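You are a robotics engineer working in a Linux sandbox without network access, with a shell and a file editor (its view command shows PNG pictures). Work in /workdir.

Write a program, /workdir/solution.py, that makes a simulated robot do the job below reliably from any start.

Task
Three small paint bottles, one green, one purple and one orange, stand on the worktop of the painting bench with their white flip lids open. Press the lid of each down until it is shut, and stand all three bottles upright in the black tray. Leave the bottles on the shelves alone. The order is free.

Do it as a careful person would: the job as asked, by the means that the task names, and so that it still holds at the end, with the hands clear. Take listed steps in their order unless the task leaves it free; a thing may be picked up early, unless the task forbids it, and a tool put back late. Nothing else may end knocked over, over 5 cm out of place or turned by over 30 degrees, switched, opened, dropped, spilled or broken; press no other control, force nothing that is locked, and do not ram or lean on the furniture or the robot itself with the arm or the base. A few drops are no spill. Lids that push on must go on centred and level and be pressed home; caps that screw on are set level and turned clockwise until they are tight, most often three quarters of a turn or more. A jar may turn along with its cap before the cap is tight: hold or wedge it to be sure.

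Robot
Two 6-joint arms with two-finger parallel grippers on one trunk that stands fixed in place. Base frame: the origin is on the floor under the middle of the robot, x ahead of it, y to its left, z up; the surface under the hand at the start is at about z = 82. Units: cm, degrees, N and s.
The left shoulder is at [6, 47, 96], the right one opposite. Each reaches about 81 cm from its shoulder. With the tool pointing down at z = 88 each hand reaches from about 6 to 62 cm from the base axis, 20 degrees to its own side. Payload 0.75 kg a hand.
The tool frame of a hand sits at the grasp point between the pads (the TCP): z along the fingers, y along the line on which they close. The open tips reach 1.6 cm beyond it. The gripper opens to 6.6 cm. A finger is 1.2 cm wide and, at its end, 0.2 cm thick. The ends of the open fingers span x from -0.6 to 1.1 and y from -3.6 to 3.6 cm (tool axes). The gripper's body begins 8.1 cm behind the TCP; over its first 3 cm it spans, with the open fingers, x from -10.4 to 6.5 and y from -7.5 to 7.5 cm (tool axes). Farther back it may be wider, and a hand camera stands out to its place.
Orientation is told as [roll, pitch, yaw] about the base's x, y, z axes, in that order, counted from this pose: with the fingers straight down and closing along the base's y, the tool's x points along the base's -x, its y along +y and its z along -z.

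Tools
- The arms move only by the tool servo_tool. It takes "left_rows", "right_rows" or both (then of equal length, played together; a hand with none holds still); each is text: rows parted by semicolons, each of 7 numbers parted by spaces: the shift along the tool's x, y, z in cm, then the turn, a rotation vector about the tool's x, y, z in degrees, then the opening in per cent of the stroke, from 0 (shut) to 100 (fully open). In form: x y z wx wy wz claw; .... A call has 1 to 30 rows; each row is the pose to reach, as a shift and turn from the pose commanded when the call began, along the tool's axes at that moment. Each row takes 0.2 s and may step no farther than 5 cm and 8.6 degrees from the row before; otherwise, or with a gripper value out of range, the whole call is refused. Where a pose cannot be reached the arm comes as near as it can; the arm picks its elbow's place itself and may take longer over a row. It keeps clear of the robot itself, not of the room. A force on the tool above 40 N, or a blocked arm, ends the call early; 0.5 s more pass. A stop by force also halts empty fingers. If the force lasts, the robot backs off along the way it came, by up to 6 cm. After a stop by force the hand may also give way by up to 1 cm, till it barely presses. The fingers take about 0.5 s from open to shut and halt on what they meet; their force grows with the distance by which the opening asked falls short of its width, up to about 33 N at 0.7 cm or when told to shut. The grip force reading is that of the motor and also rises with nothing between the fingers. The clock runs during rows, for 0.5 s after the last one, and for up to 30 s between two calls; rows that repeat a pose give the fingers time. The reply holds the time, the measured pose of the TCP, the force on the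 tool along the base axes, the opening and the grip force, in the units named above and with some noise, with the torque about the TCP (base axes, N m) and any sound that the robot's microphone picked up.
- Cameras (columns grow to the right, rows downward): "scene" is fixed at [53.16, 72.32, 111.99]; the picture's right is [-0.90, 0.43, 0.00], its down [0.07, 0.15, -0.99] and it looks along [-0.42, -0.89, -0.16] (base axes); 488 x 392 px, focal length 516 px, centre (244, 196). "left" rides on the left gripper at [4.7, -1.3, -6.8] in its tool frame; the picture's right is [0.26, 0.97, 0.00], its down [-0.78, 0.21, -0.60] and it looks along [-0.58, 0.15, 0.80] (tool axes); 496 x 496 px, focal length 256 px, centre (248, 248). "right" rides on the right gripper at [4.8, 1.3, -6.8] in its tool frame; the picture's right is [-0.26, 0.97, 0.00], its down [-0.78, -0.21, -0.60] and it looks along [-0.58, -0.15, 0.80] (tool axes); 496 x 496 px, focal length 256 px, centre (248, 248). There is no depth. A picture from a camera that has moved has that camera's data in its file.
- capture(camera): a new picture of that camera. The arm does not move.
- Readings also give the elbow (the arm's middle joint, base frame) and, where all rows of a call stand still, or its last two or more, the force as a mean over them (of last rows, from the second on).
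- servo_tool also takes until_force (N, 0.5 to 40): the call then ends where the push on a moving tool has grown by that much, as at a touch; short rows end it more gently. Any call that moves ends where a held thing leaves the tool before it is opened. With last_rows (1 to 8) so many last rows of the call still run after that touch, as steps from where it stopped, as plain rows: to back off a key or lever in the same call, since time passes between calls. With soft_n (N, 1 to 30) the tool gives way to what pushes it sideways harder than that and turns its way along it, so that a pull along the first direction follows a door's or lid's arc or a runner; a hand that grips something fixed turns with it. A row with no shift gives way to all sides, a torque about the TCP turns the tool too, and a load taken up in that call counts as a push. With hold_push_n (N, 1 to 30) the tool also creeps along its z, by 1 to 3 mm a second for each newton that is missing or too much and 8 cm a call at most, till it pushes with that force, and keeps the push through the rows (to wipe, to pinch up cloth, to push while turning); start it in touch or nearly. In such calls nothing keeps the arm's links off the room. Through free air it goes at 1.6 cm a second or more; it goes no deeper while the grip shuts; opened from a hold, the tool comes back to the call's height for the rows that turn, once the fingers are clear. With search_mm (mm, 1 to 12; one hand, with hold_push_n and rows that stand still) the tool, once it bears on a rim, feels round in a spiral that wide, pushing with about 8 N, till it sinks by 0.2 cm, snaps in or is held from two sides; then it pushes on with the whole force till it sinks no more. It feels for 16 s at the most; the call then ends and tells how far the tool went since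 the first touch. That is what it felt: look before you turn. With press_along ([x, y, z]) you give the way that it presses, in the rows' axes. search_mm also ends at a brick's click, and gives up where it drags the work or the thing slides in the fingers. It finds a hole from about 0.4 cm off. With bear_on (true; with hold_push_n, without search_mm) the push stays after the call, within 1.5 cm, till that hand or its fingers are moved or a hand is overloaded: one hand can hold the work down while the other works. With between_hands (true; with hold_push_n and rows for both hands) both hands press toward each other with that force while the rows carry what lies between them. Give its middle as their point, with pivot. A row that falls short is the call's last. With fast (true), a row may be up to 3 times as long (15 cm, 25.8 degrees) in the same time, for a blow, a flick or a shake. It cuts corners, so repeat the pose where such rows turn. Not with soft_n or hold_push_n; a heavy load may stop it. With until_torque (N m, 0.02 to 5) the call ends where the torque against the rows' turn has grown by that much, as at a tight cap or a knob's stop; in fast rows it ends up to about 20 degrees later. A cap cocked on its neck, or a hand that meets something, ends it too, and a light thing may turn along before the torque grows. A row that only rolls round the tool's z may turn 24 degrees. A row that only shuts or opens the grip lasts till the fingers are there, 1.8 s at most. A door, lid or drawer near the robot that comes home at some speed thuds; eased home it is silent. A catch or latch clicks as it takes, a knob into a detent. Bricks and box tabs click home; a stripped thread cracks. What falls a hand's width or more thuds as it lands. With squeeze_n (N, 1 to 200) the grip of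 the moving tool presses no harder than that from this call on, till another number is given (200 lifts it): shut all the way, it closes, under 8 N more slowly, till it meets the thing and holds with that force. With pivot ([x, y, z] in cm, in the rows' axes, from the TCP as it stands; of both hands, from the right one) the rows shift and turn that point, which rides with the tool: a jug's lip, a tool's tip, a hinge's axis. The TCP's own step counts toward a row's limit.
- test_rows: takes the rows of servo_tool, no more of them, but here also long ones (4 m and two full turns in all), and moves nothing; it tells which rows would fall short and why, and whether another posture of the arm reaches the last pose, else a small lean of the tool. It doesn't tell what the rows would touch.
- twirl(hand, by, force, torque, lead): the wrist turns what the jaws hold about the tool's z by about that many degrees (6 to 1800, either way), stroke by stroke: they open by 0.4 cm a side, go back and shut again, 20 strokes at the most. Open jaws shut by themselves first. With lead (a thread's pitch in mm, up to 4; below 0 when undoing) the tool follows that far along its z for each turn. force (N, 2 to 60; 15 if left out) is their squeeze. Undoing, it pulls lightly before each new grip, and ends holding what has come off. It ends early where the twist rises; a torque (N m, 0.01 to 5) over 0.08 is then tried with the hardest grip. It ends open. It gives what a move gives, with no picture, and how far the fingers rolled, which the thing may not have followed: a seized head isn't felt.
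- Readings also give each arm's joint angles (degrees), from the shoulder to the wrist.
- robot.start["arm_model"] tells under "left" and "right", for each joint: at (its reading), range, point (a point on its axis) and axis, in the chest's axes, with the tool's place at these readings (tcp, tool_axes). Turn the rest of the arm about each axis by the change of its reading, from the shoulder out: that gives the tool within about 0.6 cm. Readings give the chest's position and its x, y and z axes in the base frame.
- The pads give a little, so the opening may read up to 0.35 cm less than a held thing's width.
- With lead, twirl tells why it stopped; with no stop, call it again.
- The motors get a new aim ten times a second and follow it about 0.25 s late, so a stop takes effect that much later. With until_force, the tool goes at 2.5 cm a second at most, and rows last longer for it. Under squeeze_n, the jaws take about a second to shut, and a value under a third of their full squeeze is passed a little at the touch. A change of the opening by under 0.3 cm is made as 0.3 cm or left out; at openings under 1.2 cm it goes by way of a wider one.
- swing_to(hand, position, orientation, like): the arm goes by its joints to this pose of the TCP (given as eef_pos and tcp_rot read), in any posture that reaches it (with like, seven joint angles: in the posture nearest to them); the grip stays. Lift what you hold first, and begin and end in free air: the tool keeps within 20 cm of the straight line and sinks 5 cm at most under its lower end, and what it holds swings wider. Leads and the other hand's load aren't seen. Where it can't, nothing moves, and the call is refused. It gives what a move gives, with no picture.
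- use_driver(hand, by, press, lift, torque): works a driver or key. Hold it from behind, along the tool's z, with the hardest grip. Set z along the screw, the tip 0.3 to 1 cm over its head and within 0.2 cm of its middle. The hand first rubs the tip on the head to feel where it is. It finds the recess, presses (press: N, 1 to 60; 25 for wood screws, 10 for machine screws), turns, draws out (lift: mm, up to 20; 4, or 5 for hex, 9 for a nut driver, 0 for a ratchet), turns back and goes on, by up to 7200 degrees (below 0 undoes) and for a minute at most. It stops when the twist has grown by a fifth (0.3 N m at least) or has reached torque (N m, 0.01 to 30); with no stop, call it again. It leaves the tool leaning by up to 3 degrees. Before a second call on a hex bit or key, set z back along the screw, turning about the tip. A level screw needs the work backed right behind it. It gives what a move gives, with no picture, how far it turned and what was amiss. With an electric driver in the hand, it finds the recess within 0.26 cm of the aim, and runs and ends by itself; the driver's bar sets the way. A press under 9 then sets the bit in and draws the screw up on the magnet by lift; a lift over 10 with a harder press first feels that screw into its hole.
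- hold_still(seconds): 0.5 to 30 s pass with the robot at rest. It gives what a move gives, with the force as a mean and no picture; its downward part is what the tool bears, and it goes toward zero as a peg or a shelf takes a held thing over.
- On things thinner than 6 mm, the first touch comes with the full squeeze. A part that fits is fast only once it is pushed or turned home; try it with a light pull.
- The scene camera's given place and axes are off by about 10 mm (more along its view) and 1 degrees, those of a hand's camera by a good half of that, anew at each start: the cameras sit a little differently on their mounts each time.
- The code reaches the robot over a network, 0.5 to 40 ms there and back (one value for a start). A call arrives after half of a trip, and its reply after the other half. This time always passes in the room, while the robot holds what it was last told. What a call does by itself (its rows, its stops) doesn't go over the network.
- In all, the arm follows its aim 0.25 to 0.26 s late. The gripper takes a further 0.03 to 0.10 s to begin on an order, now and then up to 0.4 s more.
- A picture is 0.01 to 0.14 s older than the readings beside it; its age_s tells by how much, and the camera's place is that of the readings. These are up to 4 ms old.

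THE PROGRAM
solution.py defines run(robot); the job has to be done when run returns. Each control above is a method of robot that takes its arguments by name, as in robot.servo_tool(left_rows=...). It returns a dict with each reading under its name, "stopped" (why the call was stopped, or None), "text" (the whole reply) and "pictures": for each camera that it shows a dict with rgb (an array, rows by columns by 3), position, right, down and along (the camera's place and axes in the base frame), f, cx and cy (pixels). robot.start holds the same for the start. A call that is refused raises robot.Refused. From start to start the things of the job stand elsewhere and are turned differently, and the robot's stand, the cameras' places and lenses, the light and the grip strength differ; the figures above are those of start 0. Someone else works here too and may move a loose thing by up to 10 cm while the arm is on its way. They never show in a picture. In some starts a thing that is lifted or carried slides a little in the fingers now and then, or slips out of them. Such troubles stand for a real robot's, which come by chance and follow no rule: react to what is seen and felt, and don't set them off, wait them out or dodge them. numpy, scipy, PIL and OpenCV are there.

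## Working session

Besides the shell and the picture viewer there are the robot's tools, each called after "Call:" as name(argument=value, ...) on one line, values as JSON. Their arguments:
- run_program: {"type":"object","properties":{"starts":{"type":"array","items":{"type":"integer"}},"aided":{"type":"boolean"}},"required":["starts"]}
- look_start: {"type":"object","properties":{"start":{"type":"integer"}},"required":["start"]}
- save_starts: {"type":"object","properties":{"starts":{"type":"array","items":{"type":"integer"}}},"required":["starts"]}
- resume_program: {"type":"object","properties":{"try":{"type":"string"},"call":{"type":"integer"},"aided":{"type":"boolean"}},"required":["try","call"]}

Start 0 reads:
time: 0.0
left_eef_pos: [30.33, 18.34, 109.58]
left_tcp_rot: [0.4, 0.4, -0.1]
left_contact_force: [-0.2, 0.0, -0.1]
left_moment: [0.0, 0.08, 0.0]
left_gripper_width: 6.6
left_grasp_force: 0.0
left_joint angles: [49.6, 4.0, 0.0, 78.2, 0.1, 98.3, 49.5]
left_elbow: [11.2, 40.9, 125.5]
right_eef_pos: [34.04, -9.59, 104.21]
right_tcp_rot: [-0.6, 0.4, 0.1]
right_contact_force: [-0.2, -0.8, 0.5]
right_moment: [-0.05, 0.0, 0.0]
right_gripper_width: 6.6
right_grasp_force: 0.1
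right_joint angles: [53.1, 22.8, 0.0, 61.7, 0.0, 96.1, 53.0]
right_elbow: [16.29, -33.32, 121.29]
chest position: [-0.01, -0.01, 96.01]
chest axes: [[1.0, 0.0, 0.0], [0.0, 1.0, 0.0], [0.0, 0.0, 1.0]]
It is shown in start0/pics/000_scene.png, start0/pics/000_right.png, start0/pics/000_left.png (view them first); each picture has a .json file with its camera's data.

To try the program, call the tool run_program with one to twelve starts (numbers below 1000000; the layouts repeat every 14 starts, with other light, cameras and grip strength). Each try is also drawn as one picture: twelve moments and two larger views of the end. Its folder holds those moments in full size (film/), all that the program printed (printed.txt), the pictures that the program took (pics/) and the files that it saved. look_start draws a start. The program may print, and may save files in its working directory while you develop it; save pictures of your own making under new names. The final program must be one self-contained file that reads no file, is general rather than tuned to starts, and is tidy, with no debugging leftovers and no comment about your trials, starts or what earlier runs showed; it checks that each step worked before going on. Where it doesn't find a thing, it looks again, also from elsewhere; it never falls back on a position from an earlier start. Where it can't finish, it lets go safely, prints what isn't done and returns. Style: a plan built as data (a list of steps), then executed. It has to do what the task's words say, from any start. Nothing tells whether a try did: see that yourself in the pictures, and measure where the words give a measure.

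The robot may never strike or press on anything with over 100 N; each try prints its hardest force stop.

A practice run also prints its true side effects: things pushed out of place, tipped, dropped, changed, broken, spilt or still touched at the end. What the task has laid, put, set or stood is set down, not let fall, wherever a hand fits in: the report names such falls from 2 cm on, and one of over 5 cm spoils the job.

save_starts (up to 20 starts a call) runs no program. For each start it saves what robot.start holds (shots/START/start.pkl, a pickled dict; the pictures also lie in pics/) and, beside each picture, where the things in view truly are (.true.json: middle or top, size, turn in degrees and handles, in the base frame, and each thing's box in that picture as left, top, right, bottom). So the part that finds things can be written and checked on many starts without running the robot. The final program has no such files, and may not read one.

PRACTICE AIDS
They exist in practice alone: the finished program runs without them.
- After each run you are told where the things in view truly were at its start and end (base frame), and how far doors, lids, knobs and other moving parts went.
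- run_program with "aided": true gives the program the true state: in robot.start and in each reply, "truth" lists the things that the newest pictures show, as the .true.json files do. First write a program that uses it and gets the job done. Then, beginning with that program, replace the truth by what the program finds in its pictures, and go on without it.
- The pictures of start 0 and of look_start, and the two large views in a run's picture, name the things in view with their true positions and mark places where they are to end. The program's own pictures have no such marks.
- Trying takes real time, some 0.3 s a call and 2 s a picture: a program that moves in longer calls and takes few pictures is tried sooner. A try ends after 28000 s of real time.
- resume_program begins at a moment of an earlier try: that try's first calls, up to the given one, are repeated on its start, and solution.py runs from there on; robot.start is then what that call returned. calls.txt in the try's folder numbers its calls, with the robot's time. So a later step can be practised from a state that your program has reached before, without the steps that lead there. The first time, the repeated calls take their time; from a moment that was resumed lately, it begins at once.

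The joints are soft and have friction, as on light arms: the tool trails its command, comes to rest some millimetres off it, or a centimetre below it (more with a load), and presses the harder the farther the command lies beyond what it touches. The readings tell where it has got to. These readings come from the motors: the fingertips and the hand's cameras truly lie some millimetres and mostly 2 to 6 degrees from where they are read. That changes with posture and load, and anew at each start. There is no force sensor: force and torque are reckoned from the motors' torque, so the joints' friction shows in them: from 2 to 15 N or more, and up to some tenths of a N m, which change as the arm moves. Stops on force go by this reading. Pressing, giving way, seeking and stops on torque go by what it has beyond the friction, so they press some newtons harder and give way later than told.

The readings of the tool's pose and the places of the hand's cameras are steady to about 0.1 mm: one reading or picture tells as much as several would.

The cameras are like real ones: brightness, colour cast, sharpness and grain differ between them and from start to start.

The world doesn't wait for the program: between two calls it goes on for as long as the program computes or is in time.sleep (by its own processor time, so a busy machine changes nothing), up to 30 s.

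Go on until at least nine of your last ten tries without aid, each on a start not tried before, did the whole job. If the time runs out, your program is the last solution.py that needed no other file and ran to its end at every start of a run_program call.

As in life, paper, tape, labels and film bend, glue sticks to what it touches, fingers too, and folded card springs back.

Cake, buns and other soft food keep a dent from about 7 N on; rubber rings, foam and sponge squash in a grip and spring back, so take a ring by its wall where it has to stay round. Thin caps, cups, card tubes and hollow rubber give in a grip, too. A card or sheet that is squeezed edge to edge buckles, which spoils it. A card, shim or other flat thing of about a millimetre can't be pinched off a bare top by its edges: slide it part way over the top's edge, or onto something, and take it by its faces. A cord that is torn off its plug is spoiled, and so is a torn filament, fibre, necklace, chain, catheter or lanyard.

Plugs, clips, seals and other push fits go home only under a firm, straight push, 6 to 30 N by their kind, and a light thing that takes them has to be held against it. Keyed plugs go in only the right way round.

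```bash
cd /workdir; ls -laR . | head -50; cat start0/pics/*.json; nproc; free -g; python3 -c "import cv2, scipy, numpy; print(cv2.__version__, scipy.__version__, numpy.__version__)"; python3 --version; pip list 2>/dev/null
```

```text
.:
total 16
drwxr-xr-x  4 agent agent 4096 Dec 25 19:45 .
drwxr-xr-x 22 root  root  4096 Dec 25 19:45 ..
drwxr-xr-x  2 agent agent 4096 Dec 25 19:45 pics
drwxr-xr-x  3 agent agent 4096 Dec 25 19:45 start0

./pics:
total 8
drwxr-xr-x 2 agent agent 4096 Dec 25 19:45 .
drwxr-xr-x 4 agent agent 4096 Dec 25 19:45 ..

./start0:
total 12
drwxr-xr-x 3 agent agent 4096 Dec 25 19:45 .
drwxr-xr-x 4 agent agent 4096 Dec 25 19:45 ..
drwxr-xr-x 2 agent agent 4096 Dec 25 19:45 pics

./start0/pics:
total 1032
drwxr-xr-x 2 agent agent   4096 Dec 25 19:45 .
drwxr-xr-x 3 agent agent   4096 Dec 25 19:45 ..
-rw-r--r-- 1 agent agent    194 Jan  1  1970 000_left.json
-rw-r--r-- 1 agent agent 342481 Jan  1  1970 000_left.png
-rw-r--r-- 1 agent agent    195 Jan  1  1970 000_right.json
-rw-r--r-- 1 agent agent 339906 Jan  1  1970 000_right.png
-rw-r--r-- 1 agent agent    196 Jan  1  1970 000_scene.json
-rw-r--r-- 1 agent agent 351912 Jan  1  1970 000_scene.png
{"position": [25.62, 17.01, 116.4], "right": [-0.254, 0.9672, 0.0066], "down": [0.7804, 0.2009, 0.5922], "along": [0.5714, 0.1555, -0.8058], "f": 255.6, "cx": 248.0, "cy": 248.0, "age_s": 0.097}{"position": [29.21, -8.21, 110.97], "right": [0.255, 0.9668, -0.0133], "down": [0.78, -0.1976, 0.5937], "along": [0.5715, -0.1618, -0.8045], "f": 255.6, "cx": 248.0, "cy": 248.0, "age_s": 0.085}{"position": [53.16, 72.32, 111.99], "right": [-0.9026, 0.4305, 0.0], "down": [0.0708, 0.1484, -0.9864], "along": [-0.4246, -0.8903, -0.1644], "f": 515.5, "cx": 244.0, "cy": 196.0, "age_s": 0.105}2
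               total        used        free      shared  buff/cache   available
Mem:               3           0           3           0           0           3
Swap:              0           0           0
4.12.0 1.16.1 2.3.5
Python 3.13.15
```

View /workdir/start0/pics/000_scene.png

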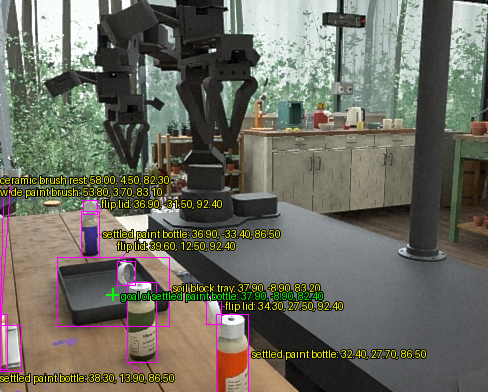

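View /workdir/start0/pics/000_right.png

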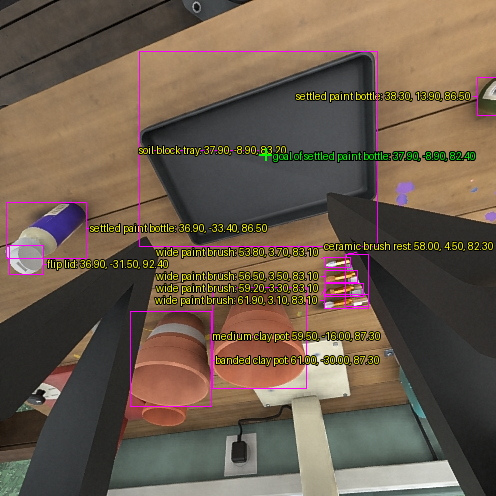

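View /workdir/start0/pics/000_left.png

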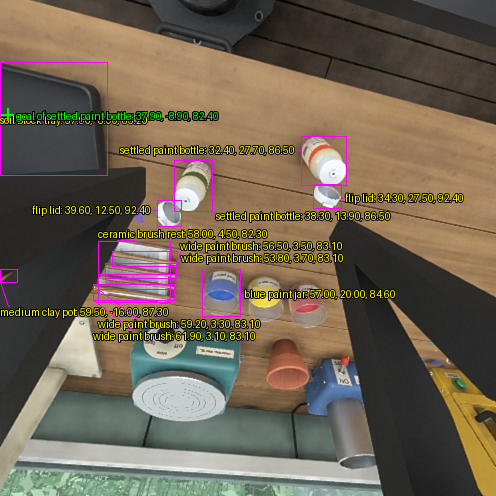

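Call:
save_starts(starts=[0,1,2,3,4,5,6,7,8,9,10,11,12,13,14,15,16,17,18,19])

```text
shots/0: start.pkl, pics/000_scene.true.json, pics/000_right.true.json, pics/000_left.true.json
shots/1: start.pkl, pics/000_scene.true.json, pics/000_right.true.json, pics/000_left.true.json
shots/2: start.pkl, pics/000_scene.true.json, pics/000_right.true.json, pics/000_left.true.json
shots/3: start.pkl, pics/000_scene.true.json, pics/000_right.true.json, pics/000_left.true.json
shots/4: start.pkl, pics/000_scene.true.json, pics/000_right.true.json, pics/000_left.true.json
shots/5: start.pkl, pics/000_scene.true.json, pics/000_right.true.json, pics/000_left.true.json
shots/6: start.pkl, pics/000_scene.true.json, pics/000_right.true.json, pics/000_left.true.json
shots/7: start.pkl, pics/000_scene.true.json, pics/000_right.true.json, pics/000_left.true.json
shots/8: start.pkl, pics/000_scene.true.json, pics/000_right.true.json, pics/000_left.true.json
shots/9: start.pkl, pics/000_scene.true.json, pics/000_right.true.json, pics/000_left.true.json
shots/10: start.pkl, pics/000_scene.true.json, pics/000_right.true.json, pics/000_left.true.json
shots/11: start.pkl, pics/000_scene.true.json, pics/000_right.true.json, pics/000_left.true.json
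shots/12: start.pkl, pics/000_scene.true.json, pics/000_right.true.json, pics/000_left.true.json
shots/13: start.pkl, pics/000_scene.true.json, pics/000_right.true.json, pics/000_left.true.json
shots/14: start.pkl, pics/000_scene.true.json, pics/000_right.true.json, pics/000_left.true.json
shots/15: start.pkl, pics/000_scene.true.json, pics/000_right.true.json, pics/000_left.true.json
shots/16: start.pkl, pics/000_scene.true.json, pics/000_right.true.json, pics/000_left.true.json
shots/17: start.pkl, pics/000_scene.true.json, pics/000_right.true.json, pics/000_left.true.json
shots/18: start.pkl, pics/000_scene.true.json, pics/000_right.true.json, pics/000_left.true.json
shots/19: start.pkl, pics/000_scene.true.json, pics/000_right.true.json, pics/000_left.true.json
```

```bash
cd /workdir; ls -R shots/0; cat shots/0/pics/000_left.true.json; echo; python3 -c "
import pickle
s=pickle.load(open('shots/0/start.pkl','rb'))
for k,v in s.items():
    if k=='pictures':
        for c,p in v.items(): print(c,{a:(b if a!='rgb' else b.shape) for a,b in p.items()})
    else: print(k,repr(v))
"
```

```text
shots/0:
pics
start.pkl

shots/0/pics:
000_left.json
000_left.png
000_left.true.json
000_right.json
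000_right.png
000_right.true.json
000_scene.json
000_scene.png
000_scene.true.json
{"time_s": 0.0, "things": [{"name": "flip lid", "centre": [39.6, 12.5, 92.4], "handles": [[39.9, 12.1, 93.7]], "moves": "turns", "axis": [0.74, 0.67, 0.0], "pivot": [39.2, 12.9, 91.1], "now": 100.0, "shut_open": [0.0, 150.0], "box": [157, 200, 181, 226]}, {"name": "settled paint bottle", "centre": [38.3, 13.9, 86.5], "size": [3.2, 3.2, 9.1], "yaw": -138.0, "tilt": 0, "foot_top_z": [82.0, 91.1], "box": [174, 160, 212, 211]}, {"name": "block tray", "top": [37.9, -8.9, 82.4], "size": [21.4, 13.4], "yaw": -90.0}, {"name": "flip lid", "centre": [36.9, -31.5, 92.4], "handles": [[36.9, -31.0, 93.7]], "moves": "turns", "axis": [-1.0, -0.02, 0.0], "pivot": [36.9, -32.1, 91.1], "now": 100.0, "shut_open": [0.0, 150.0]}, {"name": "settled paint bottle", "centre": [36.9, -33.4, 86.5], "size": [3.2, 3.2, 9.1], "yaw": 1.0, "tilt": 0, "foot_top_z": [82.0, 91.1]}, {"name": "flip lid", "centre": [34.3, 27.5, 92.4], "handles": [[34.8, 27.4, 93.7]], "moves": "turns", "axis": [0.11, 0.99, 0.0], "pivot": [33.7, 27.6, 91.1], "now": 100.0, "shut_open": [0.0, 150.0], "box": [313, 184, 341, 208]}, {"name": "settled paint bottle", "centre": [32.4, 27.7, 86.5], "size": [3.2, 3.2, 9.1], "yaw": -96.0, "tilt": 0, "foot_top_z": [82.0, 91.1], "box": [301, 136, 346, 185]}, {"name": "soil block tray", "centre": [37.9, -8.9, 83.2], "size": [22.0, 14.0, 2.5], "yaw": -90.0, "tilt": 0, "foot_top_z": [82.0, 84.5], "box": [0, 62, 107, 175]}, {"name": "medium clay pot", "centre": [59.5, -16.0, 87.3], "size": [12.1, 12.1, 10.7], "yaw": 148.0, "tilt": 0, "foot_top_z": [82.0, 92.7], "box": [0, 269, 17, 282]}, {"name": "wide paint brush", "centre": [53.8, 3.7, 83.1], "size": [1.0, 0.9, 16.5], "yaw": 0.0, "tilt": 90, "foot_top_z": [82.7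, 83.6], "box": [112, 251, 177, 266]}, {"name": "wide paint brush", "centre": [56.5, 3.5, 83.1], "size": [1.0, 0.9, 16.9], "yaw": 0.0, "tilt": 90, "foot_top_z": [82.7, 83.6], "box": [105, 263, 176, 278]}, {"name": "wide paint brush", "centre": [59.2, 3.3, 83.1], "size": [1.0, 0.9, 17.3], "yaw": 0.0, "tilt": 90, "foot_top_z": [82.7, 83.6], "box": [98, 274, 175, 289]}, {"name": "ceramic brush rest", "centre": [58.0, 4.5, 82.3], "size": [12.0, 12.0, 0.7], "yaw": -90.0, "tilt": 0, "foot_top_z": [82.0, 82.7], "box": [98, 241, 170, 302]}, {"name": "blue paint jar", "centre": [57.0, 20.0, 84.6], "size": [6.0, 6.0, 5.2], "yaw": -90.0, "tilt": 0, "foot_top_z": [82.0, 87.2], "box": [202, 269, 240, 316]}, {"name": "wide paint brush", "centre": [61.9, 3.1, 83.1], "size": [1.0, 0.9, 17.7], "yaw": 0.0, "tilt": 90, "foot_top_z": [82.7, 83.6], "box": [93, 284, 174, 300]}, {"name": "banded clay pot", "centre": [61.0, -30.0, 87.3], "size": [12.1, 12.1, 10.7], "yaw": -91.0, "tilt": 0, "foot_top_z": [82.0, 92.7]}]}
stopped None
text 'time: 0.0\nleft_eef_pos: [30.33, 18.34, 109.58]\nleft_tcp_rot: [0.4, 0.4, -0.1]\nleft_contact_force: [-0.2, 0.0, -0.1]\nleft_moment: [0.0, 0.08, 0.0]\nleft_gripper_width: 6.6\nleft_grasp_force: 0.0\nleft_joint angles: [49.6, 4.0, 0.0, 78.2, 0.1, 98.3, 49.5]\nleft_elbow: [11.2, 40.9, 125.5]\nright_eef_pos: [34.04, -9.59, 104.21]\nright_tcp_rot: [-0.6, 0.4, 0.1]\nright_contact_force: [-0.2, -0.8, 0.5]\nright_moment: [-0.05, 0.0, 0.0]\nright_gripper_width: 6.6\nright_grasp_force: 0.1\nright_joint angles: [53.1, 22.8, 0.0, 61.7, 0.0, 96.1, 53.0]\nright_elbow: [16.29, -33.32, 121.29]\nchest position: [-0.01, -0.01, 96.01]\nchest axes: [[1.0, 0.0, 0.0], [0.0, 1.0, 0.0], [0.0, 0.0, 1.0]]'
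time 0.0
left_eef_pos [30.33, 18.34, 109.58]
left_tcp_rot [0.4, 0.4, -0.1]
left_contact_force [-0.2, 0.0, -0.1]
left_moment [0.0, 0.08, 0.0]
left_gripper_width 6.6
left_grasp_force 0.0
left_joint angles [49.6, 4.0, 0.0, 78.2, 0.1, 98.3, 49.5]
left_elbow [11.2, 40.9, 125.5]
right_eef_pos [34.04, -9.59, 104.21]
right_tcp_rot [-0.6, 0.4, 0.1]
right_contact_force [-0.2, -0.8, 0.5]
right_moment [-0.05, 0.0, 0.0]
right_gripper_width 6.6
right_grasp_force 0.1
right_joint angles [53.1, 22.8, 0.0, 61.7, 0.0, 96.1, 53.0]
right_elbow [16.29, -33.32, 121.29]
chest position [-0.01, -0.01, 96.01]
chest axes [[1.0, 0.0, 0.0], [0.0, 1.0, 0.0], [0.0, 0.0, 1.0]]
scene {'position': array([ 53.16,  72.32, 111.99]), 'right': array([-0.9026,  0.4305,  0.    ]), 'down': array([ 0.0708,  0.1484, -0.9864]), 'along': array([-0.4246, -0.8903, -0.1644]), 'f': 515.5, 'cx': 244.0, 'cy': 196.0, 'age_s': 0.105, 'rgb': (392, 488, 3)}
right {'position': array([ 29.21,  -8.21, 110.97]), 'right': array([ 0.255 ,  0.9668, -0.0133]), 'down': array([ 0.78  , -0.1976,  0.5937]), 'along': array([ 0.5715, -0.1618, -0.8045]), 'f': 255.6, 'cx': 248.0, 'cy': 248.0, 'age_s': 0.085, 'rgb': (496, 496, 3)}
left {'position': array([ 25.62,  17.01, 116.4 ]), 'right': array([-0.254 ,  0.9672,  0.0066]), 'down': array([0.7804, 0.2009, 0.5922]), 'along': array([ 0.5714,  0.1555, -0.8058]), 'f': 255.6, 'cx': 248.0, 'cy': 248.0, 'age_s': 0.097, 'rgb': (496, 496, 3)}
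arm_model {'left': {'at': [49.63, 4.05, 0.0, 78.19, 0.08, 98.31, 49.54], 'range': [[-175.0, 175.0], [-104.0, 70.0], [0.0, 0.0], [2.0, 178.0], [-175.0, 175.0], [-105.0, 126.0], [-175.0, 175.0]], 'point': [[6.0, 47.0, -4.8], [6.0, 47.0, 0.0], [6.0, 47.0, 0.0], [11.22, 40.86, 29.5], [24.06, 25.76, 32.2], [30.47, 18.21, 33.55], [30.4, 18.28, 23.08]], 'axis': [[0.0, 0.0, -1.0], [0.7619, 0.6477, 0.0], [0.0, 0.0, 0.0], [0.7619, 0.6477, 0.0], [-0.6418, 0.7549, -0.135], [0.762, 0.6476, -0.0014], [0.0073, -0.0065, 1.0]], 'slides': [False, False, False, False, False, False, False], 'tcp': [30.33, 18.34, 13.58], 'tool_axes': [[-1.0, 0.0009, 0.0065], [0.0009, 1.0, 0.0065], [-0.0065, 0.0065, -1.0]]}, 'right': {'at': [53.15, 22.84, 0.0, 61.73, -0.04, 96.15, 52.96], 'range': [[-175.0, 175.0], [-104.0, 70.0], [0.0, 0.0], [2.0, 178.0], [-175.0, 175.0], [-105.0, 126.0], [-175.0, 175.0]], 'point': [[6.0, -47.0, -4.81], [6.0, -47.0, 0.0], [6.0, -47.0, 0.0], [16.28, -33.29, 25.34], [28.22, -17.36, 27.23], [34.19, -9.39, 28.18], [34.12, -9.5, 17.7]], 'axis': [[0.0, 0.0, 1.0], [-0.8002, 0.5998, 0.0], [0.0, 0.0, 0.0], [-0.8002, 0.5998, 0.0], [0.5971, 0.7966, 0.0946], [-0.8001, 0.5998, -0.0007], [-0.0069, -0.0104, -0.9999]], 'slides': [False, False, False, False, False, False, False], 'tcp': [34.06, -9.6, 8.2], 'tool_axes': [[-1.0, -0.0023, 0.0061], [-0.0024, 0.9999, -0.0104], [-0.0061, -0.0104, -0.9999]]}}
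```

```bash
cd /workdir; cat > /tmp/sum.py <<'E'
import json,pickle,glob
for s in range(20):
    st=pickle.load(open(f'shots/{s}/start.pkl','rb'))
    th={}
    for c in ['scene','left','right']:
        for t in json.load(open(f'shots/{s}/pics/000_{c}.true.json'))['things']:
            k=(t['name'],tuple(t.get('centre',t.get('top'))))
            th.setdefault(k,[t,[]])
            if 'box' in t: th[k][1].append(c[0])
    print('==',s,st['left_eef_pos'],st['right_eef_pos'],st['left_tcp_rot'],st['right_tcp_rot'],st['scene']['position'],st['scene']['along'],st['scene']['f'],st['left']['f'],st['right']['f'], st['chest position'])
    for k,(t,c) in sorted(th.items()):
        if 'bottle' in k[0] or 'soil' in k[0]: print('   ',k,t['size'],t['yaw'],t['foot_top_z'],c)
        elif 'lid' in k[0]: print('   ',k,t['pivot'],t['handles'],t['now'],t['shut_open'],c)
    print('    others:',[(k[0],k[1]) for k in sorted(th) if not any(w in k[0] for w in ['bottle','tray','lid','brush'])])
E
python3 /tmp/sum.py
```

```text
Traceback (most recent call last):
  File "/tmp/sum.py", line 10, in <module>
    print('==',s,st['left_eef_pos'],st['right_eef_pos'],st['left_tcp_rot'],st['right_tcp_rot'],st['scene']['position'],st['scene']['along'],st['scene']['f'],st['left']['f'],st['right']['f'], st['chest position'])
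                                                                                               ~~^^^^^^^^^
KeyError: 'scene'
```

```bash
cd /workdir; mkdir -p view; cat > /tmp/mos.py <<'E'
import pickle,numpy as np,cv2,sys
def mos(starts,name):
    rows=[]
    for s in starts:
        st=pickle.load(open(f'shots/{s}/start.pkl','rb'))
        ims=[]
        for c in ['scene','left','right']:
            im=st[c]['rgb'][:,:,::-1].copy()
            o=np.zeros((496,496,3),np.uint8); o[:im.shape[0],:im.shape[1]]=im[:496,:496]
            cv2.putText(o,f'{s} {c}',(5,20),0,0.6,(0,255,255),2)
            ims.append(o)
        rows.append(np.hstack(ims))
    cv2.imwrite(name,np.vstack(rows))
mos([0,1,2],'view/m0.png');mos([3,4,5],'view/m1.png');mos([6,7,8],'view/m2.png');mos([9,10,11],'view/m3.png');mos([12,13,14],'view/m4.png')
E
python3 /tmp/mos.py
```

```text
Traceback (most recent call last):
  File "/tmp/mos.py", line 14, in <module>
    mos([0,1,2],'view/m0.png');mos([3,4,5],'view/m1.png');mos([6,7,8],'view/m2.png');mos([9,10,11],'view/m3.png');mos([12,13,14],'view/m4.png')
    ~~~^^^^^^^^^^^^^^^^^^^^^^^
  File "/tmp/mos.py", line 8, in mos
    im=st[c]['rgb'][:,:,::-1].copy()
       ~~^^^
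KeyError: 'scene'
```

```bash
cd /workdir; sed -i "s/st\['scene'\]/st['pictures']['scene']/g; s/st\['left'\]/st['pictures']['left']/g; s/st\['right'\]/st['pictures']['right']/g" /tmp/sum.py; sed -i "s/st\[c\]/st['pictures'][c]/" /tmp/mos.py; python3 /tmp/sum.py | cut -c1-420 | head -130; python3 /tmp/mos.py
```

```text
== 0 [30.33, 18.34, 109.58] [34.04, -9.59, 104.21] [0.4, 0.4, -0.1] [-0.6, 0.4, 0.1] [ 53.16  72.32 111.99] [-0.4246 -0.8903 -0.1644] 515.5 255.6 255.6 [-0.01, -0.01, 96.01]
    ('flip lid', (34.3, 27.5, 92.4)) [33.7, 27.6, 91.1] [[34.8, 27.4, 93.7]] 100.0 [0.0, 150.0] ['s', 'l']
    ('flip lid', (36.9, -31.5, 92.4)) [36.9, -32.1, 91.1] [[36.9, -31.0, 93.7]] 100.0 [0.0, 150.0] ['s', 'r']
    ('flip lid', (39.6, 12.5, 92.4)) [39.2, 12.9, 91.1] [[39.9, 12.1, 93.7]] 100.0 [0.0, 150.0] ['s', 'l']
    ('settled paint bottle', (32.4, 27.7, 86.5)) [3.2, 3.2, 9.1] -96.0 [82.0, 91.1] ['s', 'l']
    ('settled paint bottle', (36.9, -33.4, 86.5)) [3.2, 3.2, 9.1] 1.0 [82.0, 91.1] ['s', 'r']
    ('settled paint bottle', (38.3, 13.9, 86.5)) [3.2, 3.2, 9.1] -138.0 [82.0, 91.1] ['s', 'l', 'r']
    ('soil block tray', (37.9, -8.9, 83.2)) [22.0, 14.0, 2.5] -90.0 [82.0, 84.5] ['s', 'l', 'r']
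    others: [('banded clay pot', (61.0, -30.0, 87.3)), ('blue paint jar', (57.0, 20.0, 84.6)), ('medium clay pot', (59.5, -16.0, 87.3))]
== 1 [27.73, 31.4, 117.41] [28.91, -2.52, 104.05] [0.2, 0.3, 0.0] [-0.8, 0.4, 0.0] [ 55.08  82.86 119.93] [-0.3242 -0.8983 -0.2967] 535.4 255.6 255.6 [0.01, 0.0, 96.0]
    ('flip lid', (36.1, -13.9, 92.4)) [35.6, -14.3, 91.1] [[36.5, -13.6, 93.7]] 100.0 [0.0, 150.0] ['s']
    ('flip lid', (36.8, 32.9, 92.4)) [37.2, 33.5, 91.1] [[36.5, 32.5, 93.7]] 100.0 [0.0, 150.0] ['s', 'l']
    ('flip lid', (50.7, 32.6, 92.4)) [50.4, 33.2, 91.1] [[50.9, 32.2, 93.7]] 100.0 [0.0, 150.0] ['s', 'l']
    ('settled paint bottle', (34.6, -15.1, 86.5)) [3.2, 3.2, 9.1] -51.0 [82.0, 91.1] ['s', 'r']
    ('settled paint bottle', (37.9, 34.5, 86.5)) [3.2, 3.2, 9.1] 144.0 [82.0, 91.1] ['s', 'l']
    ('settled paint bottle', (49.9, 34.4, 86.5)) [3.2, 3.2, 9.1] -156.0 [82.0, 91.1] ['s', 'l']
    ('soil block tray', (35.3, 0.4, 83.2)) [22.0, 14.0, 2.5] 93.0 [82.0, 84.5] ['s', 'l', 'r']
    others: [('banded clay pot', (61.0, -25.0, 87.3)), ('markers drawer', (43.4, 15.0, 69.7)), ('medium clay pot', (59.5, -11.0, 87.3))]
== 2 [33.95, 10.23, 104.24] [30.98, -17.16, 109.04] [0.6, 0.4, 0.0] [-0.4, 0.3, 0.1] [ 68.01  67.76 112.91] [-0.5083 -0.8422 -0.1796] 514.3 255.6 255.6 [-0.0, -0.0, 96.01]
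    ('flip lid', (35.9, 14.6, 92.4)) [35.8, 14.0, 91.1] [[35.9, 15.1, 93.7]] 100.0 [0.0, 150.0] ['s', 'l']
    ('flip lid', (44.5, 26.8, 92.4)) [44.5, 26.2, 91.1] [[44.6, 27.3, 93.7]] 100.0 [0.0, 150.0] ['s']
    ('flip lid', (45.1, -39.8, 92.4)) [44.6, -40.2, 91.1] [[45.4, -39.4, 93.7]] 100.0 [0.0, 150.0] ['s']
    ('settled paint bottle', (35.7, 12.7, 86.5)) [3.2, 3.2, 9.1] -6.0 [82.0, 91.1] ['s', 'l', 'r']
    ('settled paint bottle', (43.8, -41.2, 86.5)) [3.2, 3.2, 9.1] -41.0 [82.0, 91.1] ['s', 'r']
    ('settled paint bottle', (44.3, 24.9, 86.5)) [3.2, 3.2, 9.1] -7.0 [82.0, 91.1] ['s']
    ('soil block tray', (37.7, -4.1, 83.2)) [22.0, 14.0, 2.5] 96.0 [82.0, 84.5] ['s', 'l', 'r']
    others: [('blue paint jar', (57.0, 20.0, 84.6)), ('medium clay pot', (59.5, -16.0, 87.3)), ('yellow paint jar', (57.0, 27.5, 84.6))]
== 3 [32.97, 71.61, 107.5] [33.04, -12.71, 104.3] [-1.4, 1.6, 0.0] [-0.4, 0.5, 0.1] [ 55.58 -76.66 130.26] [-0.3283  0.8382 -0.4355] 451.9 255.6 255.6 [-0.01, -0.01, 95.99]
    ('flip lid', (36.0, 26.1, 92.4)) [35.7, 26.6, 91.1] [[36.3, 25.7, 93.7]] 100.0 [0.0, 150.0] ['s']
    ('flip lid', (43.1, 7.0, 92.4)) [43.5, 7.6, 91.1] [[42.8, 6.6, 93.7]] 100.0 [0.0, 150.0] ['s']
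    ('flip lid', (50.9, -33.1, 92.4)) [50.3, -33.4, 91.1] [[51.3, -32.8, 93.7]] 100.0 [0.0, 150.0] ['s']
    ('settled paint bottle', (35.0, 27.7, 86.5)) [3.2, 3.2, 9.1] -148.0 [82.0, 91.1] ['s']
    ('settled paint bottle', (44.2, 8.6, 86.5)) [3.2, 3.2, 9.1] 145.0 [82.0, 91.1] ['s', 'r']
    ('settled paint bottle', (49.2, -34.0, 86.5)) [3.2, 3.2, 9.1] -61.0 [82.0, 91.1] ['s']
    ('soil block tray', (37.7, -12.5, 83.2)) [22.0, 14.0, 2.5] 67.0 [82.0, 84.5] ['s', 'r']
    others: [('banded clay pot', (61.0, -30.0, 87.3)), ('medium clay pot', (59.5, -16.0, 87.3)), ('wooden name board', (57.5, 74.0, 82.4))]
== 4 [28.42, 5.72, 104.17] [36.81, -19.82, 104.23] [0.7, 0.4, -0.1] [-0.5, 0.6, 0.0] [ 29.11  68.48 121.93] [-0.0448 -0.9535 -0.2982] 538.5 255.6 255.6 [-0.02, -0.01, 96.01]
    ('flip lid', (37.4, 15.4, 92.4)) [37.2, 14.7, 91.1] [[37.5, 15.8, 93.7]] 100.0 [0.0, 150.0] ['s', 'l']
    ('flip lid', (42.8, 7.8, 92.4)) [43.0, 7.2, 91.1] [[42.6, 8.3, 93.7]] 100.0 [0.0, 150.0] ['s', 'l']
    ('flip lid', (50.1, -41.9, 92.4)) [50.0, -41.3, 91.1] [[50.2, -42.4, 93.7]] 100.0 [0.0, 150.0] ['s']
    ('settled paint bottle', (36.9, 13.5, 86.5)) [3.2, 3.2, 9.1] -14.0 [82.0, 91.1] ['s', 'l']
    ('settled paint bottle', (43.3, 6.0, 86.5)) [3.2, 3.2, 9.1] 16.0 [82.0, 91.1] ['s', 'l']
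    ('settled paint bottle', (49.9, -40.0, 86.5)) [3.2, 3.2, 9.1] -173.0 [82.0, 91.1] ['s', 'r']
    ('soil block tray', (35.8, -14.9, 83.2)) [22.0, 14.0, 2.5] -117.0 [82.0, 84.5] ['s', 'l', 'r']
    others: [('banded clay pot', (61.0, -35.0, 87.3)), ('blue paint jar', (57.0, 15.0, 84.6)), ('medium clay pot', (59.5, -21.0, 87.3))]
== 5 [30.02, 18.83, 110.59] [28.12, -7.08, 108.23] [0.5, 0.3, 0.0] [-0.7, 0.3, 0.0] [ 65.62 -67.01 131.19] [-0.4989  0.7529 -0.4292] 447.8 255.6 255.6 [0.0, 0.01, 96.01]
    ('flip lid', (29.3, -25.0, 92.4)) [29.9, -24.7, 91.1] [[28.9, -25.2, 93.7]] 100.0 [0.0, 150.0] ['s', 'r']
    ('flip lid', (46.1, 21.1, 92.4)) [45.7, 21.6, 91.1] [[46.4, 20.8, 93.7]] 100.0 [0.0, 150.0] ['s', 'l']
    ('flip lid', (46.4, 36.2, 92.4)) [46.6, 35.5, 91.1] [[46.4, 36.6, 93.7]] 100.0 [0.0, 150.0] ['s']
    ('settled paint bottle', (31.0, -24.1, 86.5)) [3.2, 3.2, 9.1] 117.0 [82.0, 91.1] ['s', 'r']
    ('settled paint bottle', (44.9, 22.6, 86.5)) [3.2, 3.2, 9.1] -140.0 [82.0, 91.1] ['s', 'l', 'r']
    ('settled paint bottle', (46.8, 34.3, 86.5)) [3.2, 3.2, 9.1] 11.0 [82.0, 91.1] ['s', 'l']
    ('soil block tray', (36.0, -5.4, 83.2)) [22.0, 14.0, 2.5] 58.0 [82.0, 84.5] ['s', 'l', 'r']
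    others: [('banded clay pot', (61.0, -25.0, 87.3)), ('blue paint jar', (57.0, 25.0, 84.6)), ('medium clay pot', (59.5, -11.0, 87.3)), ('yellow paint jar', (57.0, 32.5, 84.6))]
== 6 [32.59, 13.87, 104.27] [30.1, -18.7, 111.36] [0.5, 0.4, 0.0] [-0.3, 0.3, 0.2] [ 51.74 -82.3  134.11] [-0.2948  0.8312 -0.4714] 441.4 255.6 255.6 [0.03, 0.01, 96.01]
    ('flip lid', (31.1, 5.3, 92.4)) [30.6, 5.1, 91.1] [[31.6, 5.5, 93.7]] 100.0 [0.0, 150.0] ['s', 'l']
    ('flip lid', (36.4, 24.4, 92.4)) [36.4, 25.0, 91.1] [[36.4, 23.9, 93.7]] 100.0 [0.0, 150.0] ['s', 'l']
    ('flip lid', (45.4, -40.1, 92.4)) [46.0, -40.0, 91.1] [[44.9, -40.2, 93.7]] 100.0 [0.0, 150.0] ['s']
    ('settled paint bottle', (29.4, 4.5, 86.5)) [3.2, 3.2, 9.1] -64.0 [82.0, 91.1] ['s', 'l', 'r']
    ('settled paint bottle', (36.4, 26.3, 86.5)) [3.2, 3.2, 9.1] 179.0 [82.0, 91.1] ['s', 'l']
    ('settled paint bottle', (47.3, -39.8, 86.5)) [3.2, 3.2, 9.1] 100.0 [82.0, 91.1] ['s']
    ('soil block tray', (37.5, -12.1, 83.2)) [22.0, 14.0, 2.5] 85.0 [82.0, 84.5] ['s', 'l', 'r']
    others: [('blue paint jar', (57.0, 20.0, 84.6)), ('markers drawer', (43.4, 10.0, 69.7)), ('yellow paint jar', (57.0, 27.5, 84.6))]
== 7 [40.64, 38.29, 110.59] [28.82, -3.24, 104.12] [0.2, 0.5, -0.1] [-0.7, 0.4, 0.0] [ 23.09  83.44 126.06] [ 0.0332 -0.9413 -0.3359] 538.5 255.6 255.6 [-0.0, -0.0, 96.01]
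    ('flip lid', (28.4, 24.9, 92.4)) [29.0, 25.0, 91.1] [[27.9, 24.9, 93.7]] 100.0 [0.0, 150.0] ['s']
    ('flip lid', (36.4, -20.0, 92.4)) [37.0, -19.8, 91.1] [[36.0, -20.2, 93.7]] 100.0 [0.0, 150.0] ['s', 'r']
    ('flip lid', (38.3, 27.8, 92.4)) [38.8, 28.2, 91.1] [[37.9, 27.5, 93.7]] 100.0 [0.0, 150.0] ['s', 'l']
    ('settled paint bottle', (30.3, 25.2, 86.5)) [3.2, 3.2, 9.1] 98.0 [82.0, 91.1] ['s']
    ('settled paint bottle', (38.2, -19.3, 86.5)) [3.2, 3.2, 9.1] 112.0 [82.0, 91.1] ['s', 'r']
    ('settled paint bottle', (39.8, 29.0, 86.5)) [3.2, 3.2, 9.1] 129.0 [82.0, 91.1] ['s', 'l']
    ('soil block tray', (31.5, 0.5, 83.2)) [22.0, 14.0, 2.5] -118.0 [82.0, 84.5] ['s', 'r']
    others: [('blue paint jar', (52.0, 25.0, 84.6)), ('medium clay pot', (54.5, -11.0, 87.3)), ('red paint jar', (52.0, 40.0, 84.6)), ('yellow paint jar', (52.0, 32.5, 84.6))]
== 8 [31.73, 15.73, 104.35] [28.59, -4.56, 104.19] [0.4, 0.3, 0.0] [-0.6, 0.4, 0.1] [ 49.53 -72.67 117.21] [-0.3121  0.9119 -0.2666] 520.6 255.6 255.6 [-0.01, 0.01, 96.01]
    ('flip lid', (34.7, 29.6, 92.4)) [35.2, 29.2, 91.1] [[34.4, 29.9, 93.7]] 100.0 [0.0, 150.0] ['s', 'l']
    ('flip lid', (41.4, 17.3, 92.4)) [41.2, 16.7, 91.1] [[41.5, 17.8, 93.7]] 100.0 [0.0, 150.0] ['s', 'l']
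    ('flip lid', (43.0, -23.1, 92.4)) [43.4, -23.6, 91.1] [[42.7, -22.8, 93.7]] 100.0 [0.0, 150.0] ['s']
    ('settled paint bottle', (36.2, 28.4, 86.5)) [3.2, 3.2, 9.1] 50.0 [82.0, 91.1] ['s', 'l']
    ('settled paint bottle', (40.8, 15.5, 86.5)) [3.2, 3.2, 9.1] -17.0 [82.0, 91.1] ['s', 'l', 'r']
    ('settled paint bottle', (44.3, -24.5, 86.5)) [3.2, 3.2, 9.1] 43.0 [82.0, 91.1] ['s']
    ('soil block tray', (35.4, -3.0, 83.2)) [22.0, 14.0, 2.5] 137.0 [82.0, 84.5] ['s', 'l', 'r']
    others: [('blue paint jar', (57.0, 20.0, 84.6)), ('markers drawer', (43.4, 10.0, 69.7)), ('medium clay pot', (59.5, -16.0, 87.3)), ('yellow paint jar', (57.0, 27.5, 84.6))]
== 9 [26.95, 10.78, 107.51] [34.16, -9.36, 104.18] [0.7, 0.4, 0.0] [-0.6, 0.4, 0.0] [ 75.26  58.46 118.16] [-0.6397 -0.7193 -0.271 ] 538.5 255.6 255.6 [-0.0, -0.0, 96.0]
    ('flip lid', (32.7, -35.2, 92.4)) [33.3, -35.5, 91.1] [[32.3, -35.0, 93.7]] 100.0 [0.0, 150.0] ['s']
    ('flip lid', (35.6, 24.2, 92.4)) [35.0, 24.1, 91.1] [[36.1, 24.2, 93.7]] 100.0 [0.0, 150.0] ['s']
    ('flip lid', (41.6, 21.0, 92.4)) [42.2, 21.4, 91.1] [[41.2, 20.7, 93.7]] 100.0 [0.0, 150.0] ['s', 'l']
    ('settled paint bottle', (33.7, 23.9, 86.5)) [3.2, 3.2, 9.1] -82.0 [82.0, 91.1] ['s', 'l']
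    ('settled paint bottle', (34.5, -36.0, 86.5)) [3.2, 3.2, 9.1] 66.0 [82.0, 91.1] ['s', 'r']
    ('settled paint bottle', (43.2, 22.1, 86.5)) [3.2, 3.2, 9.1] 125.0 [82.0, 91.1] ['s', 'l']
    ('soil block tray', (35.9, -6.1, 83.2)) [22.0, 14.0, 2.5] -118.0 [82.0, 84.5] ['s', 'l', 'r']
    others: [('banded clay pot', (61.0, -30.0, 87.3)), ('blue paint jar', (57.0, 20.0, 84.6)), ('medium clay pot', (59.5, -16.0, 87.3))]
== 10 [38.49, 25.34, 104.35] [28.9, -2.02, 104.08] [0.4, 0.4, 0.0] [-0.7, 0.4, 0.1] [ 56.86  78.27 117.25] [-0.3949 -0.8835 -0.2519] 538.5 255.6 255.6 [0.01, 0.01, 95.99]
    ('flip lid', (32.1, -32.1, 92.4)) [32.4, -31.5, 91.1] [[31.9, -32.5, 93.7]] 100.0 [0.0, 150.0] ['s']
    ('flip lid', (32.6, 25.2, 92.4)) [32.0, 25.4, 91.1] [[33.1, 25.0, 93.7]] 100.0 [0.0, 150.0] ['s', 'l']
    ('flip lid', (38.3, 34.4, 92.4)) [37.8, 34.0, 91.1] [[38.7, 34.7, 93.7]] 100.0 [0.0, 150.0] ['s', 'l']
    ('settled paint bottle', (30.8, 25.8, 86.5)) [3.2, 3.2, 9.1] -110.0 [82.0, 91.1] ['s', 'l']
    ('settled paint bottle', (33.0, -30.4, 86.5)) [3.2, 3.2, 9.1] 152.0 [82.0, 91.1] ['s', 'r']
    ('settled paint bottle', (36.7, 33.3, 86.5)) [3.2, 3.2, 9.1] -56.0 [82.0, 91.1] ['s', 'l']
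    ('soil block tray', (38.2, 1.1, 83.2)) [22.0, 14.0, 2.5] 76.0 [82.0, 84.5] ['s', 'l', 'r']
    others: [('blue paint jar', (57.0, 25.0, 84.6)), ('red paint jar', (57.0, 40.0, 84.6)), ('yellow paint jar', (57.0, 32.5, 84.6))]
== 11 [30.32, 74.04, 103.12] [28.22, -6.7, 107.61] [-1.5, 1.4, 0.1] [-0.4, 0.4, 0.1] [ 77.14 102.31 129.24] [-0.5622 -0.7784 -0.2793] 528.9 255.6 255.6 [0.01, 0.0, 96.0]
    ('flip lid', (33.6, 17.2, 92.4)) [33.0, 16.8, 91.1] [[33.9, 17.5, 93.7]] 100.0 [0.0, 150.0] ['s']
    ('flip lid', (44.9, -19.7, 92.4)) [44.3, -19.6, 91.1] [[45.4, -19.9, 93.7]] 100.0 [0.0, 150.0] ['s', 'r']
    ('flip lid', (47.7, 16.7, 92.4)) [48.2, 16.3, 91.1] [[47.4, 17.1, 93.7]] 100.0 [0.0, 150.0] ['s']
    ('settled paint bottle', (32.0, 16.1, 86.5)) [3.2, 3.2, 9.1] -54.0 [82.0, 91.1] ['s', 'r']
    ('settled paint bottle', (43.1, -19.2, 86.5)) [3.2, 3.2, 9.1] -106.0 [82.0, 91.1] ['s', 'r']
    ('settled paint bottle', (49.1, 15.4, 86.5)) [3.2, 3.2, 9.1] 45.0 [82.0, 91.1] ['s']
    ('soil block tray', (37.7, -1.7, 83.2)) [22.0, 14.0, 2.5] -97.0 [82.0, 84.5] ['s', 'r']
    others: [('medium clay pot', (59.5, -16.0, 87.3)), ('small clay saucer', (59.5, 89.0, 83.1)), ('wooden name board', (57.5, 74.0, 82.4))]
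== 12 [32.52, 13.99, 104.3] [26.32, -12.29, 109.79] [0.5, 0.5, -0.1] [-0.7, 0.4, 0.0] [ 12.3  -80.61 113.25] [ 0.2623  0.9477 -0.1819] 538.5 255.6 255.6 [-0.01, -0.01, 95.97]
    ('flip lid', (39.0, 16.6, 92.4)) [38.9, 16.0, 91.1] [[39.0, 17.1, 93.7]] 100.0 [0.0, 150.0] ['s', 'l']
    ('flip lid', (39.5, 22.8, 92.4)) [38.9, 22.6, 91.1] [[39.9, 23.0, 93.7]] 100.0 [0.0, 150.0] ['s', 'l']
    ('flip lid', (39.9, -30.5, 92.4)) [39.6, -31.0, 91.1] [[40.2, -30.1, 93.7]] 100.0 [0.0, 150.0] ['s']
    ('settled paint bottle', (37.7, 22.1, 86.5)) [3.2, 3.2, 9.1] -69.0 [82.0, 91.1] ['s', 'l']
    ('settled paint bottle', (38.8, 14.7, 86.5)) [3.2, 3.2, 9.1] -6.0 [82.0, 91.1] ['s', 'l', 'r']
    ('settled paint bottle', (38.9, -32.1, 86.5)) [3.2, 3.2, 9.1] -32.0 [82.0, 91.1] ['s', 'r']
    ('soil block tray', (34.5, -10.1, 83.2)) [22.0, 14.0, 2.5] -53.0 [82.0, 84.5] ['s', 'l', 'r']
    others: [('blue paint jar', (57.0, 20.0, 84.6)), ('markers drawer', (43.4, 10.0, 69.7)), ('yellow paint jar', (57.0, 27.5, 84.6))]
== 13 [27.84, 21.97, 115.73] [34.33, -8.64, 104.2] [0.5, 0.4, 0.0] [-0.6, 0.4, 0.1] [ 65.54  72.8  117.55] [-0.5386 -0.81   -0.2322] 538.5 255.6 255.6 [-0.01, -0.0, 96.0]
    ('flip lid', (29.5, 30.8, 92.4)) [29.6, 30.2, 91.1] [[29.4, 31.3, 93.7]] 100.0 [0.0, 150.0] ['s', 'l']
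    ('flip lid', (33.6, -19.8, 92.4)) [33.0, -20.0, 91.1] [[34.1, -19.7, 93.7]] 100.0 [0.0, 150.0] ['s', 'r']
    ('flip lid', (49.9, 13.8, 92.4)) [49.8, 14.4, 91.1] [[50.1, 13.3, 93.7]] 100.0 [0.0, 150.0] ['s', 'l']
    ('settled paint bottle', (29.8, 28.9, 86.5)) [3.2, 3.2, 9.1] 9.0 [82.0, 91.1] ['s', 'l']
    ('settled paint bottle', (31.8, -20.4, 86.5)) [3.2, 3.2, 9.1] -73.0 [82.0, 91.1] ['s', 'r']
    ('settled paint bottle', (49.4, 15.6, 86.5)) [3.2, 3.2, 9.1] -164.0 [82.0, 91.1] ['s', 'l', 'r']
    ('soil block tray', (30.6, -5.8, 83.2)) [22.0, 14.0, 2.5] 87.0 [82.0, 84.5] ['s', 'l', 'r']
    others: [('banded clay pot', (61.0, -30.0, 87.3)), ('markers drawer', (43.4, 10.0, 69.7)), ('medium clay pot', (59.5, -16.0, 87.3))]
== 14 [31.0, 17.21, 110.85] [32.37, -14.28, 104.26] [0.4, 0.4, -0.1] [-0.5, 0.4, 0.1] [ 57.88  70.47 111.8 ] [-0.4792 -0.8632 -0.1591] 520.6 255.6 255.6 [0.0, 0.01, 96.01]
    ('flip lid', (34.3, 27.5, 92.4)) [33.7, 27.6, 91.1] [[34.8, 27.4, 93.7]] 100.0 [0.0, 150.0] ['s', 'l']
    ('flip lid', (36.9, -31.5, 92.4)) [36.9, -32.1, 91.1] [[36.9, -31.0, 93.7]] 100.0 [0.0, 150.0] ['s', 'r']
    ('flip lid', (39.6, 12.5, 92.4)) [39.2, 12.9, 91.1] [[39.9, 12.1, 93.7]] 100.0 [0.0, 150.0] ['s', 'l']
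```

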